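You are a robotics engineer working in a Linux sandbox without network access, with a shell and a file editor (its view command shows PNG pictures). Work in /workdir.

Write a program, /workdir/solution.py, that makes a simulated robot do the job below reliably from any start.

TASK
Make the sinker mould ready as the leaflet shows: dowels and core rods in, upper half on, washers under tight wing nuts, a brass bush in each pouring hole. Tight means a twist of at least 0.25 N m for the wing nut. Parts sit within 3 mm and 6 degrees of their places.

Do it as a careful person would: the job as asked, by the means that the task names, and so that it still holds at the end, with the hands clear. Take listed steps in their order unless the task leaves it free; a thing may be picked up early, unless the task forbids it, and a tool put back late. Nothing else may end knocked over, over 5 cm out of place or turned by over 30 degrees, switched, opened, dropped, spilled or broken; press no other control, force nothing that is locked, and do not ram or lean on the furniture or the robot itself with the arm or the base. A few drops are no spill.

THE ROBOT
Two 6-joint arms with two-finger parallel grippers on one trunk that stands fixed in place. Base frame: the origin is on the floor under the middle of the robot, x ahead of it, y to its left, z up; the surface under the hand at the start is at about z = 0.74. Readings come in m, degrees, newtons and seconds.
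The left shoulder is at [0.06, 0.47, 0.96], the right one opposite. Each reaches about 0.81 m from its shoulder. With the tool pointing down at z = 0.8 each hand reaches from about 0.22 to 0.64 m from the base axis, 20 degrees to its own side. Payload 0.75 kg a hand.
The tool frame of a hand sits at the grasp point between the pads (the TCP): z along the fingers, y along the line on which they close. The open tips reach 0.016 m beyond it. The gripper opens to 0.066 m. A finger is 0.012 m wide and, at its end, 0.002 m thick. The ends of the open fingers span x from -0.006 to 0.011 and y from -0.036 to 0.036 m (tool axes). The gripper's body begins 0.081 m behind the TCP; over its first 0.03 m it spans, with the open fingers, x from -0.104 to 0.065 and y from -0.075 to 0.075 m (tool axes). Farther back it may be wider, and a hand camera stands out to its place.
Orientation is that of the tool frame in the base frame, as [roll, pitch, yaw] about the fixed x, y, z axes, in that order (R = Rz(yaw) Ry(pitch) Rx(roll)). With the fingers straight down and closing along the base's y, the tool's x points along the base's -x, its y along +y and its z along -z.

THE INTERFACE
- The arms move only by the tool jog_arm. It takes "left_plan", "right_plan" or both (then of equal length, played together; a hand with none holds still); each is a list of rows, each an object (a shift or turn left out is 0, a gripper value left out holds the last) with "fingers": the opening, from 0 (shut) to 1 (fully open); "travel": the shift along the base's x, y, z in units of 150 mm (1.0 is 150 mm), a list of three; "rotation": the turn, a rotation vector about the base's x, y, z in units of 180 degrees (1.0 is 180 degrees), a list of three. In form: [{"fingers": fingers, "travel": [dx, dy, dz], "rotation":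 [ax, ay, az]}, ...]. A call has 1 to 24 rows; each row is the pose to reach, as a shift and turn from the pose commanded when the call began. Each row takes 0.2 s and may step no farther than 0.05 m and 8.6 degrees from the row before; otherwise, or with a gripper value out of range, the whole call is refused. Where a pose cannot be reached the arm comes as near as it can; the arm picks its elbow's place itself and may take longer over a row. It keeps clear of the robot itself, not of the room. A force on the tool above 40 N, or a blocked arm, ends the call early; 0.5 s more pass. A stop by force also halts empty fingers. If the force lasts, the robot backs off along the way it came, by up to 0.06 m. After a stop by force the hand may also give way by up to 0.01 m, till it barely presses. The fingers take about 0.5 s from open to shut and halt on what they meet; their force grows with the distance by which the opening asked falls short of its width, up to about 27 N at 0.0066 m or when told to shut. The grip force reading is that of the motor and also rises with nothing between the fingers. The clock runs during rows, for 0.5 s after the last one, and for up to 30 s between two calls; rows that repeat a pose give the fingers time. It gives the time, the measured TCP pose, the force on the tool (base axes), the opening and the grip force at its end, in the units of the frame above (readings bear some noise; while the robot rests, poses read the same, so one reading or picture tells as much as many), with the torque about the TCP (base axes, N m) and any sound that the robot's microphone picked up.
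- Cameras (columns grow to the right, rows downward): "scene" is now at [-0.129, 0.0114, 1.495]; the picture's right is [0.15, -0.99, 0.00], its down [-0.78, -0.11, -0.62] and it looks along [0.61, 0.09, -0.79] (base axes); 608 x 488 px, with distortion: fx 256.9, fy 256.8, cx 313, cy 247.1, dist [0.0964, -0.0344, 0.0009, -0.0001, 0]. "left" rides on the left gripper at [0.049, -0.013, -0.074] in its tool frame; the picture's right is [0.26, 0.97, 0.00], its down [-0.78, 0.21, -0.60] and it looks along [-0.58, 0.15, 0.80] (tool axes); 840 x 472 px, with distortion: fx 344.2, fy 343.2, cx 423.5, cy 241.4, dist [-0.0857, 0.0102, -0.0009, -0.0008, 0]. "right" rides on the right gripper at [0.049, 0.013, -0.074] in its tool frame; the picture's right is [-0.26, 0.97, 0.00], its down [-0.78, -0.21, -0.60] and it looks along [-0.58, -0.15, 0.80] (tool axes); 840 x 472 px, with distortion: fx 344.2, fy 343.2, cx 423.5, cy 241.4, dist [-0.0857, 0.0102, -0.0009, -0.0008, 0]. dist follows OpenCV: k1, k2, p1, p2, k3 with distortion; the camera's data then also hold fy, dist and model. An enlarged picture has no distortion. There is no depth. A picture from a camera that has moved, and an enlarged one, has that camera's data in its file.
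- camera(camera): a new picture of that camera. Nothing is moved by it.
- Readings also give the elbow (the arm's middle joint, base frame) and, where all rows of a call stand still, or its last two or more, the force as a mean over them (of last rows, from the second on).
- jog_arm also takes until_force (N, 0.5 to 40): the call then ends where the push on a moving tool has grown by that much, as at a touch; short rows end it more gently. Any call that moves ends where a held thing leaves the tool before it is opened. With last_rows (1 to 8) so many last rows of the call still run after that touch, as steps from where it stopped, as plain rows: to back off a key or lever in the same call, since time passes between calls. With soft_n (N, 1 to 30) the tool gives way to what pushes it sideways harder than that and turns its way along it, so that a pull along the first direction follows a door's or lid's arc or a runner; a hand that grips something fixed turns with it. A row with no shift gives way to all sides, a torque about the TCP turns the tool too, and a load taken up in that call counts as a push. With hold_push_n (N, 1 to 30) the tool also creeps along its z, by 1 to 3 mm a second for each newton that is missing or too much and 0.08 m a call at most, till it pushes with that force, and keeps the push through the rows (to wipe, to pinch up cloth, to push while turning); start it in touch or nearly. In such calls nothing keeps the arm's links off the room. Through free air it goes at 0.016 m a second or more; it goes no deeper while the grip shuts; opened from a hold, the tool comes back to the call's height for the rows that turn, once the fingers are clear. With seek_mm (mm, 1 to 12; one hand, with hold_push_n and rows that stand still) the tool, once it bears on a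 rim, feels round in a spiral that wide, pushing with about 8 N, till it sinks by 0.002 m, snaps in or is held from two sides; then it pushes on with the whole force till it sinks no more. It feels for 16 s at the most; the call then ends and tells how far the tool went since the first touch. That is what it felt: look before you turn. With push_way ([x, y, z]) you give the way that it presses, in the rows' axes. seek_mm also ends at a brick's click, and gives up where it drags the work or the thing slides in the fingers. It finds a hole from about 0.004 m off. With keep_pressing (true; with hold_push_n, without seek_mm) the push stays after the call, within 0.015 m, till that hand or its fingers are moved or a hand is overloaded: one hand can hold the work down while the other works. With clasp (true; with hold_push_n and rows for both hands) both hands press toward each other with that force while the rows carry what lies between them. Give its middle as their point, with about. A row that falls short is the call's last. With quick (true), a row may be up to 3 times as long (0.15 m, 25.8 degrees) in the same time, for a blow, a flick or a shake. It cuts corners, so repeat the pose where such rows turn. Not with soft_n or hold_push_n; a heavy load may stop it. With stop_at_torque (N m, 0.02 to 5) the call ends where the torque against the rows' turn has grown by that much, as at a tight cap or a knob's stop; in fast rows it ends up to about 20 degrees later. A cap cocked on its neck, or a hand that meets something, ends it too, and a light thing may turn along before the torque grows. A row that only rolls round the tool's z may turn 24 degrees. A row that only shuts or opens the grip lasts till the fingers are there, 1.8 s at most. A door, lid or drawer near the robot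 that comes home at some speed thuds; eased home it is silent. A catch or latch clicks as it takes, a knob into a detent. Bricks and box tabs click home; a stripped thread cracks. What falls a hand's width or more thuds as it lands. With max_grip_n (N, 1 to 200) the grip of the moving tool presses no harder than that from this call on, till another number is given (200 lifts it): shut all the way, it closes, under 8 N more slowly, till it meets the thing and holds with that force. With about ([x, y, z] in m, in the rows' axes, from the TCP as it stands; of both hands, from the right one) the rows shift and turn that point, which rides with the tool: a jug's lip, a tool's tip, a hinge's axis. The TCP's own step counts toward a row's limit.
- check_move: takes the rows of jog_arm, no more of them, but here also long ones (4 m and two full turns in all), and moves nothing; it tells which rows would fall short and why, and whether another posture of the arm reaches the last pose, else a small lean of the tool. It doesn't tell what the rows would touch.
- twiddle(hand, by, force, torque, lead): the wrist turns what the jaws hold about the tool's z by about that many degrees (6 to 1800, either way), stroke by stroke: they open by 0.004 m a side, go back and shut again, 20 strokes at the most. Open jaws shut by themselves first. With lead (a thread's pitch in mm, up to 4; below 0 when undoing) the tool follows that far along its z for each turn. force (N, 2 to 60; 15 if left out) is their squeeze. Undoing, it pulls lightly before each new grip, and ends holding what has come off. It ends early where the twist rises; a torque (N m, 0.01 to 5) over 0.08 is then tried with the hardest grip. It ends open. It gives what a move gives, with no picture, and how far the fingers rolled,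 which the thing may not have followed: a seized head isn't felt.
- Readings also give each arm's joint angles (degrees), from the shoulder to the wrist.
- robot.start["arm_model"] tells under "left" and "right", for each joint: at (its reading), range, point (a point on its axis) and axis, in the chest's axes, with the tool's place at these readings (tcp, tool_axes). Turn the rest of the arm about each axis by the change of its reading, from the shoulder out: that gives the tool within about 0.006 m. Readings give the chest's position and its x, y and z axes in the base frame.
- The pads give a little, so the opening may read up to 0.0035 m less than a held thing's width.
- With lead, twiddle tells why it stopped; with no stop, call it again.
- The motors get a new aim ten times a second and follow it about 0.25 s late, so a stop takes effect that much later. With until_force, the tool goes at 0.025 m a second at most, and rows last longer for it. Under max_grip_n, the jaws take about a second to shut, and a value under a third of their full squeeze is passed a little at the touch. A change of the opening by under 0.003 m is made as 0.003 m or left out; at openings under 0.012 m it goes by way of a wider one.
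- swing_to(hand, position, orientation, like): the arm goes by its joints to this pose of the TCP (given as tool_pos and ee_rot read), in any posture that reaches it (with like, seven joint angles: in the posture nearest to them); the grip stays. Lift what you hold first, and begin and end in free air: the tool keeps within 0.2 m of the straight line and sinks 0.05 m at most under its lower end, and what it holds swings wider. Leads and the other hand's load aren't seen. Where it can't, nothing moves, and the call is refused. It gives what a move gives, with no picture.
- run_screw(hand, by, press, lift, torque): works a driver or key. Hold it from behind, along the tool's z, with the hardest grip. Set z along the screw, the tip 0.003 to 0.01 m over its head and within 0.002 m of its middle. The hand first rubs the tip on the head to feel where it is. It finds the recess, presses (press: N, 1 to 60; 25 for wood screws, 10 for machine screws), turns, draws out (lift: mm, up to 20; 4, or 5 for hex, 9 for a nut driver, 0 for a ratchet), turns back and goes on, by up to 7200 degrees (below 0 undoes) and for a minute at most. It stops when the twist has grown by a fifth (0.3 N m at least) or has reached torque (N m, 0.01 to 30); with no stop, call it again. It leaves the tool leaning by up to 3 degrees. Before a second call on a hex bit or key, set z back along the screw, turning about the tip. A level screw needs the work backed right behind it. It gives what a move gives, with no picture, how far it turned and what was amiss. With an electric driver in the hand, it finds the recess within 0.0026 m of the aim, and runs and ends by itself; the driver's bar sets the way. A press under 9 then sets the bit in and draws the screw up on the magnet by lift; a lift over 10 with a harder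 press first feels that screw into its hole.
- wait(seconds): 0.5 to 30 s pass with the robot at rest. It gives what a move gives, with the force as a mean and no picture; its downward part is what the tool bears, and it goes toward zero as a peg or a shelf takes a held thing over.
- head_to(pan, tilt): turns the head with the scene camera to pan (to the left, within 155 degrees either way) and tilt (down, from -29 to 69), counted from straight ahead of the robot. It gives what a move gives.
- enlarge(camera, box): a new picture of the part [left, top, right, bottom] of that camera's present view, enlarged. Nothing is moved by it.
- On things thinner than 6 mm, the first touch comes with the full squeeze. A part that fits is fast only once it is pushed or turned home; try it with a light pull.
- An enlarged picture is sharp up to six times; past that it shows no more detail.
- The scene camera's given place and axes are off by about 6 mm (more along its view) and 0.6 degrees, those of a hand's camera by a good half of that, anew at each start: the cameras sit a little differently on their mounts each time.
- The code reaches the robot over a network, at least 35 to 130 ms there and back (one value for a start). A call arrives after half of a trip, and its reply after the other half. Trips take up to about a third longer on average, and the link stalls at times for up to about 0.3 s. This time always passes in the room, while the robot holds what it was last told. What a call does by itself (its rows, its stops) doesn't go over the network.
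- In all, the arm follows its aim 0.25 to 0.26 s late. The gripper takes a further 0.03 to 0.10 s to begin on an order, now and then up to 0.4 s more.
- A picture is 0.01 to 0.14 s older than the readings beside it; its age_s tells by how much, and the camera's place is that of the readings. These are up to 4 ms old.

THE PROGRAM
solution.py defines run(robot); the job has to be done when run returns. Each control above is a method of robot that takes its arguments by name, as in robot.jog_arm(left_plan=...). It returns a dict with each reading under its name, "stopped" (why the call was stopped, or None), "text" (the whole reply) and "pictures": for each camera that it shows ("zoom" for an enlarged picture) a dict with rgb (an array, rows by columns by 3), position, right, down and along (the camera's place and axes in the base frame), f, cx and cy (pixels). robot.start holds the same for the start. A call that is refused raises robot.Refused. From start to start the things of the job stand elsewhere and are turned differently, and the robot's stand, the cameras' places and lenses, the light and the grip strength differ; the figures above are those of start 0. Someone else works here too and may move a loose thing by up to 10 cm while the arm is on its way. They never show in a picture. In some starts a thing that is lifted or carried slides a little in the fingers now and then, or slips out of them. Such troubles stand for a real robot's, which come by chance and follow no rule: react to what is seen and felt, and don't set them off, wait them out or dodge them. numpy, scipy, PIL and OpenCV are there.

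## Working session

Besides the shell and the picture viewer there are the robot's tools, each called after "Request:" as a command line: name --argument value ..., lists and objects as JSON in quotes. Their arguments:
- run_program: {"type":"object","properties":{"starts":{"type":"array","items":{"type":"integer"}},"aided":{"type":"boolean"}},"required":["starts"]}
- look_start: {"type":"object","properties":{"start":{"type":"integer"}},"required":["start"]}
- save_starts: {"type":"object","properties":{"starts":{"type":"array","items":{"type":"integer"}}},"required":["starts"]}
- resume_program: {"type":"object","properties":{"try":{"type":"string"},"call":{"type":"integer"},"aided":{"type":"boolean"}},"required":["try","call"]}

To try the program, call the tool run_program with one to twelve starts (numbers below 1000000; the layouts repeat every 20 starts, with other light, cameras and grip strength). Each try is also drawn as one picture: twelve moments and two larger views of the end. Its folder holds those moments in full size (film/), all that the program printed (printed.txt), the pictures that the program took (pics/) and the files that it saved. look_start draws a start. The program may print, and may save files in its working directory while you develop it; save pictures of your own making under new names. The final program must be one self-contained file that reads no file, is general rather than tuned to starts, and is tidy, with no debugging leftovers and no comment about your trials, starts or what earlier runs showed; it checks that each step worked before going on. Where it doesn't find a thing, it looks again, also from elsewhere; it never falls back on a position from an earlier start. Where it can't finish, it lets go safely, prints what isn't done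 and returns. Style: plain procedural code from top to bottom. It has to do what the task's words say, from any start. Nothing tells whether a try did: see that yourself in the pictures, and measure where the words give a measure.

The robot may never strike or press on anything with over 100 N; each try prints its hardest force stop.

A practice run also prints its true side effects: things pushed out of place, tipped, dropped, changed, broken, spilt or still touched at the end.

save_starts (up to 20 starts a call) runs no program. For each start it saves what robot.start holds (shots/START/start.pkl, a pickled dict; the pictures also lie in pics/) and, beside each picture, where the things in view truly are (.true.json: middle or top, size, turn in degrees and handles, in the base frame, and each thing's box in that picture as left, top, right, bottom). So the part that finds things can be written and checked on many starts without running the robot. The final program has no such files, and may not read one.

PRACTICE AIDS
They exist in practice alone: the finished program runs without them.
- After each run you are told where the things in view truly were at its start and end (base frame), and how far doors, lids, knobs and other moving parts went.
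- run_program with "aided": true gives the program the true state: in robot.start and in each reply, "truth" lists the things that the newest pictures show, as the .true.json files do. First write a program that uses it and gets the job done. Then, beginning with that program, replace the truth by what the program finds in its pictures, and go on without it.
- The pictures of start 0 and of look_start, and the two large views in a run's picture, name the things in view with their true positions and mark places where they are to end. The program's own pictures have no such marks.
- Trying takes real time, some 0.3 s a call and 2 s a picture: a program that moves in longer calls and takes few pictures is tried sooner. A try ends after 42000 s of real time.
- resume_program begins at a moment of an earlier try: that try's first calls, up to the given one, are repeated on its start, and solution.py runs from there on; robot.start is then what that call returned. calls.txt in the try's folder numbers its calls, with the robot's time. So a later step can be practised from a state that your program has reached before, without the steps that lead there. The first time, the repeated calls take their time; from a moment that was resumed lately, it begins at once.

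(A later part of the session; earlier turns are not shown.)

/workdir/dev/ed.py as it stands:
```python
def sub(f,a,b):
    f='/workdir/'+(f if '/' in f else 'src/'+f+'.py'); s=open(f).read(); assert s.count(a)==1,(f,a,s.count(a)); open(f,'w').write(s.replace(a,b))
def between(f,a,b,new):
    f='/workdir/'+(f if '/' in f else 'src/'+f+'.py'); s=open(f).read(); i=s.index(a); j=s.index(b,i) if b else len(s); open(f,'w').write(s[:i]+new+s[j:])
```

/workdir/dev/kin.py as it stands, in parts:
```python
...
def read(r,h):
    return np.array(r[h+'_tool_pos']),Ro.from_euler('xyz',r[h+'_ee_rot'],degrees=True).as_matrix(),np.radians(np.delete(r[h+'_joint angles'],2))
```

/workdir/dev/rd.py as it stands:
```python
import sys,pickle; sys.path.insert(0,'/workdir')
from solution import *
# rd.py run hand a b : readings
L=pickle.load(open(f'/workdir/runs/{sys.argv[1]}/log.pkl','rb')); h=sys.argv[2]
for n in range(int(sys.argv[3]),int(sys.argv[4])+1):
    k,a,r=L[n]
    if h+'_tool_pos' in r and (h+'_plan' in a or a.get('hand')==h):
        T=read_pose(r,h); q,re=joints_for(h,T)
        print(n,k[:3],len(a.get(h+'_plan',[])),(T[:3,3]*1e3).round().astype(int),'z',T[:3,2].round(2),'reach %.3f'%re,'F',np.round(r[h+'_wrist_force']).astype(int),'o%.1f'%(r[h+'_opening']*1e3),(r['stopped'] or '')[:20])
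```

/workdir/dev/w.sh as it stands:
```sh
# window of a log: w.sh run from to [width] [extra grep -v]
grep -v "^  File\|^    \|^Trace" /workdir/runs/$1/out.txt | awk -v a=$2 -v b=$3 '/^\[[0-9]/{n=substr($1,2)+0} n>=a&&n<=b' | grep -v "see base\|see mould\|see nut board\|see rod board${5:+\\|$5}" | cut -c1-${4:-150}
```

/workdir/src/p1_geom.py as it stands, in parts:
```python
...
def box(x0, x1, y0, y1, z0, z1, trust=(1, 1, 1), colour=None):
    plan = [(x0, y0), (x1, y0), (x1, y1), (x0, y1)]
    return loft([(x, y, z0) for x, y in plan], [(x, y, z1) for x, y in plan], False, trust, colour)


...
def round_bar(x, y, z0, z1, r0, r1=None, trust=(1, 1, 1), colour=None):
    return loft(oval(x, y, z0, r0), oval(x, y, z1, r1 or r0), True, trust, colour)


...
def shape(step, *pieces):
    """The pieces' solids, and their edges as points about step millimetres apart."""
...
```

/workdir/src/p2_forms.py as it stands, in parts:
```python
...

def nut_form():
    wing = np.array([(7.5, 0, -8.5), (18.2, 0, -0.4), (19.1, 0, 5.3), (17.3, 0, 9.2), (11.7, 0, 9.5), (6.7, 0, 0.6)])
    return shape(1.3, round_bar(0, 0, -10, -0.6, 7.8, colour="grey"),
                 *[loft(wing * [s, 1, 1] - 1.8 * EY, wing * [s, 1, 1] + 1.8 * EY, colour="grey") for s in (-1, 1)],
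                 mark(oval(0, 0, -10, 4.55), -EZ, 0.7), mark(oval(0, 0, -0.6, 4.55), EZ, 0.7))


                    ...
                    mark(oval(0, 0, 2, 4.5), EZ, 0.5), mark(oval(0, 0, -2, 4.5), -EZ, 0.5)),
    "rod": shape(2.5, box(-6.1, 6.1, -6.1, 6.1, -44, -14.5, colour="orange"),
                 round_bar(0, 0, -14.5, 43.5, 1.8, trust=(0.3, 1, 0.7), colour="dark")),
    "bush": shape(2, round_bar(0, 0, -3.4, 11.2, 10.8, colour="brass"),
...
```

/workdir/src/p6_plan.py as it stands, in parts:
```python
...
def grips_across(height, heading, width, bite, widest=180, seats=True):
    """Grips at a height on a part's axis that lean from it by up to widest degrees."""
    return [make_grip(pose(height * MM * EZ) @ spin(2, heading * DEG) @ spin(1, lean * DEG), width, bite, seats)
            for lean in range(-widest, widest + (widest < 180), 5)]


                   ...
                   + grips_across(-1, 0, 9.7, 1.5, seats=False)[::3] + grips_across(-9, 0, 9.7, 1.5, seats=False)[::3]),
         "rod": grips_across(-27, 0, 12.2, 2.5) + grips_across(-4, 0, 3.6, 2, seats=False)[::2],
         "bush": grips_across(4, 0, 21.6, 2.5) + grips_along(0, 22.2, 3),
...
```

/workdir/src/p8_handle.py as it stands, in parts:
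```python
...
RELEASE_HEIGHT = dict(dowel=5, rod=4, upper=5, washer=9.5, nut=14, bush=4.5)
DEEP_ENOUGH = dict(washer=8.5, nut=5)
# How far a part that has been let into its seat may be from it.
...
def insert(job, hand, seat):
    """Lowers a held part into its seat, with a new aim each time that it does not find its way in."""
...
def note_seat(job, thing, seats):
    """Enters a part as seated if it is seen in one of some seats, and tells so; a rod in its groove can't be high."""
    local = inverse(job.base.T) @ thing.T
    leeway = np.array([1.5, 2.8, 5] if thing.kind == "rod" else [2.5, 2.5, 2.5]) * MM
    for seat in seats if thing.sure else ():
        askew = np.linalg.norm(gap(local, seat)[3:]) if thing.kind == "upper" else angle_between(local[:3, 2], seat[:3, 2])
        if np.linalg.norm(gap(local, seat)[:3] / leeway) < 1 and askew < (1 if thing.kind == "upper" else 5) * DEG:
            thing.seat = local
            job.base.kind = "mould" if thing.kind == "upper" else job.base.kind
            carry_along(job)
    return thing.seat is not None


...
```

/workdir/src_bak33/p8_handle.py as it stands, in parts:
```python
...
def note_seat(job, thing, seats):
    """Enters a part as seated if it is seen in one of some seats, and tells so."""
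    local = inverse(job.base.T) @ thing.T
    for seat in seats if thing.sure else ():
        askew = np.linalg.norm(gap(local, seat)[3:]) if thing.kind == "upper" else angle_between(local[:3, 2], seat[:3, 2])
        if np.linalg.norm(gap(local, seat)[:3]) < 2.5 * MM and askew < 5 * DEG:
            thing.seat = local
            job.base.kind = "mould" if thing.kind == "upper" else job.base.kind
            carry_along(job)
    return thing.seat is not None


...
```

```bash
cd /workdir; python3 - <<'E'
import sys,re; sys.path.insert(0,'dev')
from ed import *
sub('p2_forms' if 'def nut_form' in open('src/p2_forms.py').read() else 'p1_geom','''    "rod": shape(2.5, box(-6.1, 6.1, -6.1, 6.1, -44, -14.5, colour="orange"),
                 round_bar(0, 0, -14.5, 43.5, 1.8, trust=(0.3, 1, 0.7), colour="dark")),''','''    "rod": shape(2.5, dict(box(-6.5, 6.5, -6.5, 6.5, -44, -14, colour="orange"), rounding=1.15),
                 round_bar(0, 0, -14, 44, 2, trust=(0.3, 1, 0.7), colour="dark")),''')
sub('p6_plan','grips_across(-27, 0, 12.2, 2.5) + grips_across(-4, 0, 3.6, 2, seats=False)','grips_across(-27, 0, 12.8, 2.5) + grips_across(-4, 0, 3.8, 2, seats=False)')
sub('p8_handle','DEEP_ENOUGH = dict(washer=8.5, nut=5)','DEEP_ENOUGH = dict(rod=1.3, washer=8.5, nut=5)')
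sub('p8_handle','''    """Enters a part as seated if it is seen in one of some seats, and tells so; a rod in its groove can't be high."""''','''    """Enters a part as seated if it is seen in one of some seats, and tells so."""''')
sub('p8_handle','[1.5, 2.8, 5] if','[1.5, 2.5, 4] if')
E
bash dev/w.sh 041_start126 380 520 150 "jaws" | head -70; python3 dev/rd.py 041_start126 right 440 475
```

```text
[380]   misfit [[-0.6, -0.3, 2.8], [-0.5, -0.3, 0.7]] F [ 4.  -7.6  0.3]
[381]   misfit [[-0.4, -0.8, 1.8], [-0.1, -0.7, -0.8]] F [ 3.8 -7.2  0.3]
[381]   misfit [[-0.4, -0.8, 1.8], [-0.1, -0.7, -0.8]] F [ 3.8 -7.2  0.3]
[384]   see rod  0.82 w91 [-0.2, 0.5, 3.1, -0.5, 0.2, 0.6] err[-6.3, -1.3, 3.1] tilt 90/1
[384] SEATED rod#7 [0.2, 0.6, 3.1] 0.6
[386]   see dowel  0.72 w42 [0.1, 0.0, 1.5, -0.3, -0.0, -0.0] err[-6.8, -1.8, 1.5] tilt 0/0
[386] SEATED dowel#4 [0.1, -0.0, 1.5] 0.3
[386]   see dowel  NOT SEEN [0.0, 0.0, 0.0, 0.0, 0.0, 0.0] err[-6.5, -1.7, 0.0] tilt 0/0
[388]   see dowel  0.68 w44 [1.1, 0.3, 1.9, -0.7, -4.4, -0.0] err[-5.4, -1.4, 1.9] tilt 4/0
[388] SEATED dowel#3 [1.0, -0.5, 1.9] 4.5
[390]   see rod  0.82 w106 [-0.1, 0.4, 1.2, -1.0, 0.7, 0.5] err[-6.3, -1.6, 1.2] tilt 90/1
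[390] SEATED rod#7 [0.1, 0.3, 1.2] 0.6
[390]   see rod  0.78 w94 [1.9, -1.9, 2.6, -1.2, 0.6, 0.5] err[-7.0, -1.1, 1.6] tilt 91/2
[390] !UNSEATED rod#9 [0.1, -2.7, 2.6] 0.7
[392]   see rod  0.81 w108 [2.0, -1.9, 1.7, -0.6, -0.8, -0.0] err[-6.9, -1.2, 0.7] tilt 91/2
[392] !UNSEATED rod#9 [0.2, -2.8, 1.7] 1.0
[394]   see rod  0.80 w119 [2.0, -1.3, 2.6, -0.1, -1.0, 0.0] err[-6.8, -0.6, 1.6] tilt 91/2
[394] !UNSEATED rod#9 [0.6, -2.3, 2.6] 0.7
!! a rod has left its seat
[394] CLEAR
[408]   see upper  0.83 w315 [0.0, 0.0, -0.1, -0.1, 0.2, -0.1] err[-6.6, -2.0, 0.4] tilt 0/0
[408] SURVEY doubts []
[410] inspect rod#9 True [393.4, 7.9, 774.0] [-0.0, -0.2, 0.1] err[-6.6, -1.3, 1.2] tilt 92/2
[410] !UNSEATED rod#9 [0.1, -2.6, 2.2] 1.7
[410] PICK rod#9 [393.4, 7.7, 774.2] up [-0.01, 1.0, -0.03] left grip 51 cost 1.0/0.4
[412]   see rod  0.76 w86 [-0.3, 0.2, 0.4, -0.1, 0.2, -0.0] err[-6.9, -1.1, 1.6] tilt 92/2
[414]   see rod  0.78 w94 [-0.7, 0.7, 0.7, 0.5, 0.3, 0.1] err[-7.6, -0.5, 2.4] tilt 91/2
[423]   see rod held 0.75 w75 [-0.5, -0.5, -0.1, -0.6, 1.4, -0.3] err[-7.6, -1.1, 2.5] tilt 89/2
[423] INSERT [-34.0, 4.5, 32.0]
[425]   see rod held 0.77 w75 [-0.2, -0.1, -0.3, -0.0, 0.6, -0.1] err[-7.3, -1.1, 2.3] tilt 90/2
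[430]   see rod held 0.76 w76 [0.1, -0.0, -0.4, -0.3, 0.5, -0.1] err[-7.3, -0.5, 3.2] tilt 90/4
[430]   misfit [[0.2, 0.1, 7.2], [-0.0, -0.0, 6.9]] F [ 5.2 -7.3  0.1]
[431]   misfit [[-0.8, -0.5, 3.8], [-0.6, -0.3, 3.0]] F [ 5.4 -7.4  1.5]
[432]   misfit [[0.2, -1.5, 3.3], [0.1, -1.6, 2.0]] F [ 5.9 -8.5  4.5]
[433]   misfit [[0.6, -1.8, 2.9], [0.5, -2.0, 0.8]] F [ 4.7 -7.8  5.8]
[433]   misfit [[0.6, -1.8, 2.9], [0.5, -2.0, 0.8]] F [ 4.7 -7.8  5.8]
[436]   see rod  0.76 w90 [0.4, -0.6, 4.7, 0.1, -0.2, -0.3] err[-8.1, -0.1, 3.7] tilt 90/2
[436] SEATED rod#9 [-0.1, -0.7, 4.7] 0.3
[438]   see dowel  0.76 w40 [0.2, 0.1, -0.0, -0.1, -0.1, -0.0] err[-6.2, -2.1, -0.0] tilt 0/0
[438] SEATED dowel#4 [0.2, -0.0, -0.0] 0.1
[438]   see dowel  NOT SEEN [0.0, 0.0, 0.0, 0.0, 0.0, 0.0] err[-6.1, -2.1, 0.0] tilt 0/0
[440]   see dowel  0.75 w40 [0.0, 0.2, -0.0, -0.6, 0.2, 0.0] err[-6.0, -1.9, -0.0] tilt 1/0
[440] SEATED dowel#3 [0.2, 0.2, -0.0] 0.6
[442]   see rod  0.81 w95 [-0.6, 0.9, 0.8, 0.1, 0.2, 0.1] err[-6.3, -1.4, 0.8] tilt 90/1
[442] SEATED rod#7 [0.1, 1.1, 0.8] 0.3
[442]   see rod  0.72 w118 [0.9, -1.4, 3.6, -0.3, -0.3, -0.2] err[-7.6, -1.0, 2.6] tilt 90/2
[442] SEATED rod#9 [-0.3, -1.7, 3.6] 0.5
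[442]   see rod  0.74 w71 [0.5, -0.6, 0.4, -0.3, -0.5, -0.3] err[-6.7, -1.5, 0.4] tilt 91/1
[442] SEATED rod#5 [-0.1, -0.8, 0.4] 0.6
[442]   see rod  0.76 w110 [0.4, -0.5, 0.7, 0.9, -0.4, -0.3] err[-7.5, -1.6, 0.7] tilt 90/1
[442] SEATED rod#8 [-0.0, -0.6, 0.7] 0.5
[442]   see rod  0.78 w71 [0.5, -0.3, 0.4, 1.1, -0.3, -0.4] err[-6.1, -1.7, 0.4] tilt 89/1
[442] SEATED rod#6 [0.1, -0.5, 0.4] 0.7
[442] PICK upper#10 [548.0, -226.9, 760.9] up [0.0, -0.0, 1.0] right grip 3 cost 3.3/2.1
[445]   see upper  0.85 w177 [0.6, 0.1, -0.0, 0.3, 0.2, 0.0] err[-6.5, -1.9, 0.8] tilt 0/0
[447]   see upper  0.85 w182 [0.0, -0.0, -0.3, -0.1, -0.2, 0.0] err[-6.5, -2.0, 0.6] tilt 0/0
[456]   see upper held 0.84 w157 [0.4, -0.0, -0.2, 1.2, 0.1, 0.0] err[-6.1, -1.5, 0.3] tilt 2/2
[456] INSERT [0.0, 18.0, 40.0]
!! the right arm stopped: stopped in row 19 (right hand): the force on the tool passed its limit at 40 N (the readings are from after the stop); the c
[459] CLEAR
!! the right arm stopped: stopped in row 12 (right hand): the arm was blocked; the commanded pose is now the measured one
!! the right arm stopped: stopped in row 14 (right hand): the arm was blocked; the commanded pose is now the measured one
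!! the right arm stopped: stopped in row 12 (right hand): the force on the tool passed its limit at 40 N (the readings are from after the stop); the c
!! the right arm stopped: stopped in row 8 (right hand): the force on the tool passed its limit at 40 N (the readings are from after the stop); the co
!! the right arm stopped: stopped in row 7 (right hand): the force on the tool passed its limit at 40 N (the readings are from after the stop); the co
[464] CLEAR
!! the right arm stopped: stopped in row 8 (right hand): the force on the tool passed its limit at 40 N (the readings are from after the stop); the co
!! the right arm stopped: stopped in row 8 (right hand): the force on the tool passed its limit at 40 N (the readings are from after the stop); the co
!! the right arm stopped: stopped in row 7 (right hand): the force on the tool passed its limit at 40 N (the readings are from after the stop); the co
!! the right arm stopped: stopped in row 8 (right hand): the force on the tool passed its limit at 40 N (the readings are from after the stop); the co
444 jog 17 [ 556 -229  832] z [-0.03 -0.25 -0.97] reach 0.584 F [-11  -6   2] o61.6 
446 jog 6 [ 555 -227  797] z [-0.03 -0.24 -0.97] reach 0.581 F [4 2 3] o61.6 
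448 jog 1 [ 555 -228  795] z [-0.04 -0.24 -0.97] reach 0.581 F [4 3 4] o61.6 
449 swi 0 [ 554 -228  790] z [-0.03 -0.24 -0.97] reach 0.579 F [10  6 -1] o61.6 
450 swi 0 [ 555 -227  788] z [-0.02 -0.24 -0.97] reach 0.578 F [10  6  0] o61.6 
451 swi 0 [ 554 -227  782] z [-0.02 -0.23 -0.97] reach 0.577 F [11  7  0] o61.6 
452 swi 0 [ 554 -228  780] z [-0.02 -0.23 -0.97] reach 0.576 F [10  5  1] o61.6 
453 swi 0 [ 554 -229  777] z [-0.01 -0.23 -0.97] reach 0.575 F [11  7 -1] o61.6 
454 jog 1 [ 554 -229  776] z [-0.02 -0.23 -0.97] reach 0.574 F [6 4 0] o52.0 
455 jog 10 [ 555 -231  820] z [-0.04 -0.26 -0.96] reach 0.584 F [ -1   0 -11] o52.0 
457 jog 20 [ 530 -145  818] z [ 0.06 -0.15 -0.99] reach 0.583 F [17 13 -8] o52.0 
458 jog 20 [480 -54 820] z [ 0.11 -0.02 -0.99] reach 0.582 F [  3   2 -11] o52.0 
459 jog 20 [429  20 824] z [ 0.12  0.13 -0.98] reach 0.582 F [ 4  5 -1] o52.0 stopped in row 19 (r
460 jog 14 [428  14 845] z [ 0.1   0.09 -0.99] reach 0.587 F [ 2  6 -1] o52.0 stopped in row 12 (r
461 jog 14 [423   8 883] z [ 0.07  0.05 -1.  ] reach 0.596 F [ 5  8 -1] o52.0 stopped in row 14 (r
462 jog 12 [419   2 911] z [ 0.05  0.03 -1.  ] reach 0.601 F [ 1  2 -2] o52.0 stopped in row 12 (r
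463 jog 8 [416  -2 907] z [ 0.04  0.01 -1.  ] reach 0.600 F [-12 -15  -9] o52.0 stopped in row 8 (ri
464 jog 8 [416  -4 908] z [ 0.04  0.   -1.  ] reach 0.600 F [ 2  3 -1] o52.0 stopped in row 7 (ri
465 jog 8 [413  -8 906] z [ 0.02 -0.02 -1.  ] reach 0.600 F [ 7 10 -2] o52.0 stopped in row 8 (ri
466 jog 8 [411 -11 917] z [ 0.02 -0.03 -1.  ] reach 0.601 F [ 6  7 -1] o52.0 stopped in row 8 (ri
467 jog 7 [408 -16 912] z [ 0.   -0.05 -1.  ] reach 0.600 F [-5 -8 -5] o52.0 stopped in row 7 (ri
468 jog 8 [406 -18 919] z [-0.   -0.06 -1.  ] reach 0.601 F [ 3  4 -2] o52.0 stopped in row 8 (ri
469 jog 7 [403 -23 923] z [-0.01 -0.08 -1.  ] reach 0.600 F [-13 -17  -9] o52.0 stopped in row 7 (ri
470 jog 5 [401 -25 928] z [-0.02 -0.08 -1.  ] reach 0.600 F [-1 -2 -3] o52.0 stopped in row 5 (ri
471 jog 5 [401 -27 949] z [ 0.   -0.06 -1.  ] reach 0.599 F [18 23  0] o52.0 
472 swi 0 [401 -27 948] z [ 0.   -0.06 -1.  ] reach 0.599 F [ 3  5 -7] o52.0 
474 jog 20 [ 511 -134  858] z [-0.09  0.14 -0.99] reach 0.569 F [21 14 -6] o52.0 
475 jog 13 [ 557 -226  813] z [-0.05  0.29 -0.96] reach 0.542 F [17  7 -8] o52.0 
```

```bash
cd /workdir; bash dev/w.sh 041_start126 470 560 130 "jaws\|see upper held" | grep -v "^!!" | head -40; for r in runs/041_start* runs/037_start*; do n=$(grep -a -m1 -A30 "PICK upper" $r/out.txt | grep -a -m1 "PICK upper" | cut -c1-110); echo ${r:5} $n; done
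```

```text
[473] SET DOWN [550.0, -230.0, 760.0] [0. 0. 1.] q [ 20.  51.  65.  18.  62. -77.]
[487]   see upper  0.83 w178 [-0.3, -0.6, 0.5, -0.1, -0.3, -0.6] err[-6.5, -2.4, 0.5] tilt 0/0
[499]   see upper  0.83 w315 [-0.0, -0.0, 0.0, -0.0, -0.1, -0.1] err[-6.5, -2.5, 0.6] tilt 0/0
[499] SURVEY doubts []
[501]   see dowel  0.75 w40 [-0.1, 0.0, 0.6, 0.1, -0.0, -0.0] err[-6.4, -2.0, 0.6] tilt 0/0
[501] SEATED dowel#4 [-0.0, 0.1, 0.6] 0.1
[501]   see dowel  0.85 w12 [-0.2, 0.2, -0.0, -0.1, -0.1, 0.0] err[-6.1, -1.9, -0.0] tilt 0/0
[501] SEATED dowel#3 [-0.0, 0.2, -0.0] 0.1
[503]   see rod  0.83 w117 [-0.3, 0.2, 0.6, 0.7, -0.6, 0.5] err[-6.0, -1.9, 0.6] tilt 90/1
[503] SEATED rod#7 [-0.1, 0.4, 0.6] 0.5
[503]   see rod  0.80 w116 [1.9, -2.2, 1.9, -0.2, -1.2, 0.5] err[-6.5, -1.7, 0.9] tilt 91/2
[503] !UNSEATED rod#9 [-0.1, -2.9, 1.9] 1.1
[505]   see rod  0.80 w117 [1.9, -2.2, 2.1, -0.4, -1.0, 0.3] err[-6.5, -1.7, 1.1] tilt 91/2
[505] !UNSEATED rod#9 [-0.1, -2.9, 2.1] 1.1
[508]   see rod  0.78 w83 [2.0, -2.0, 2.4, -1.0, -1.2, -0.0] err[-6.3, -1.3, 1.4] tilt 91/2
[508] !UNSEATED rod#9 [0.2, -2.9, 2.4] 1.5
[508] CLEAR
!FORGET
[522]   see upper  0.83 w315 [1.4, -0.2, -0.0, -0.1, 0.0, 0.1] err[-5.0, -2.5, 0.5] tilt 0/0
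[522] discover scene [('rod#9', [393.7, 7.0, 774.7]), ('washer#11', [424.7, -138.4, 754.7]), ('washer#12', [424.8, -199.0, 754.8])
[522] SURVEY doubts []
[543] CALIBRATED [('base', 'err[-4.2, -1.1, 0.0] tilt 0/0'), ('upper', 'err[-4.3, -1.0, 0.4] tilt 0/0')] [-0.9 -0.  -0.5  2.9 -0.1
[545] inspect nut#14 True [379.9, -330.4, 760.1] [-0.1, -0.2, -0.2] tilt 90
[547] inspect nut#13 True [421.3, -255.9, 761.7] [-0.6, 0.2, 0.8] tilt 3
[549] inspect washer#12 True [425.9, -197.6, 754.5] [-5.1, 0.7, 3.9] err[-4.2, -1.9, -2.6] tilt 7/0
[551] inspect washer#11 True [425.9, -136.9, 754.5] [-5.2, 1.1, 6.9] err[-4.3, -0.8, 0.3] tilt 5/0
[553] inspect rod#9 True [395.1, 8.4, 774.4] [1.5, -0.1, -2.0] err[-3.4, -0.6, -0.6] tilt 92/2
[555]   see upper  0.84 w203 [-0.0, -0.0, 0.1, -0.0, 0.0, -0.0] err[-4.3, -1.1, 0.5] tilt 0/0
[555] inspect upper#10 True [552.7, -228.0, 760.4] [0.0, -0.0, 0.1] err[-4.3, -1.1, 0.5] tilt 0/0
[558] inspect bush#19 True [512.8, 271.5, 761.2] [-2.3, -1.1, 2.7] err[-4.5, -0.5, 0.8] tilt 0/0
[560] inspect bush#16 True [553.3, 365.9, 763.3] [-2.8, -1.4, 2.8] err[-4.5, -0.5, 1.1] tilt 0/0
041_start120 [370] PICK upper#10 [513.2, -270.8, 760.4] up [0.0, 0.0, 1.0] right grip 5 cost 0.4/0.2
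041_start121 [590] PICK upper#10 [560.5, -236.6, 760.1] up [-0.0, -0.0, 1.0] right grip 21 cost 0.8/0.3
041_start126 [442] PICK upper#10 [548.0, -226.9, 760.9] up [0.0, -0.0, 1.0] right grip 3 cost 3.3/2.1
041_start127 [555] PICK upper#10 [543.6, -225.8, 760.9] up [0.0, -0.0, 1.0] right grip 22 cost 6.2/4.1
041_start128
041_start129 [464] PICK upper#10 [497.6, -219.9, 760.5] up [0.0, 0.0, 1.0] right grip 20 cost 0.9/0.1
041_start130 [516] PICK upper#10 [543.7, -325.4, 760.2] up [0.0, -0.0, 1.0] right grip 5 cost 0.3/0.2
041_start131 [389] PICK upper#10 [549.0, -329.4, 760.2] up [0.0, 0.0, 1.0] right grip 18 cost 0.3/0.2
041_start132
041_start133
041_start134 [367] PICK upper#10 [553.5, -323.3, 760.4] up [0.0, 0.0, 1.0] right grip 5 cost 0.3/0.2
041_start135 [399] PICK upper#10 [500.3, -221.3, 760.7] up [0.01, 0.0, 1.0] right grip 19 cost 0.8/0.1
037_start116 [439] PICK upper#10 [606.7, -277.2, 760.2] up [0.0, 0.01, 1.0] right grip 15 cost 1.5/0.8
037_start117 [414] PICK upper#10 [505.7, -265.5, 760.3] up [0.0, 0.0, 1.0] right grip 6 cost 0.3/0.2
037_start118 [430] PICK upper#10 [312.0, -420.6, 755.6] up [0.0, 0.28, 0.96] right grip 10 cost 9.6/3.5
037_start119 [436] PICK upper#10 [528.1, -388.0, 759.7] up [0.0, -0.0, 1.0] right grip 19 cost 0.2/0.2
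037_start122 [445] PICK upper#10 [553.4, -183.7, 760.7] up [0.0, 0.0, 1.0] right grip 18 cost 9.0/0.6
037_start123 [397] PICK upper#10 [599.1, -223.3, 760.3] up [-0.0, 0.01, 1.0] right grip 10 cost 2.3/0.9
037_start124 [490] PICK upper#10 [600.0, -340.8, 760.5] up [0.0, 0.02, 1.0] right grip 6 cost 0.8/0.4
037_start125 [384] PICK upper#10 [598.3, -260.7, 760.2] up [-0.0, -0.0, 1.0] right grip 23 cost 2.2/1.3
```

```bash
cd /workdir; wc -l src/*.py
```

```text
   167 src/p1_geom.py
    99 src/p2_forms.py
   120 src/p3_arm.py
   359 src/p4_see.py
   410 src/p5_find.py
   410 src/p6_plan.py
   176 src/p7_move.py
   509 src/p8_handle.py
   366 src/p9_job.py
  2616 total
```

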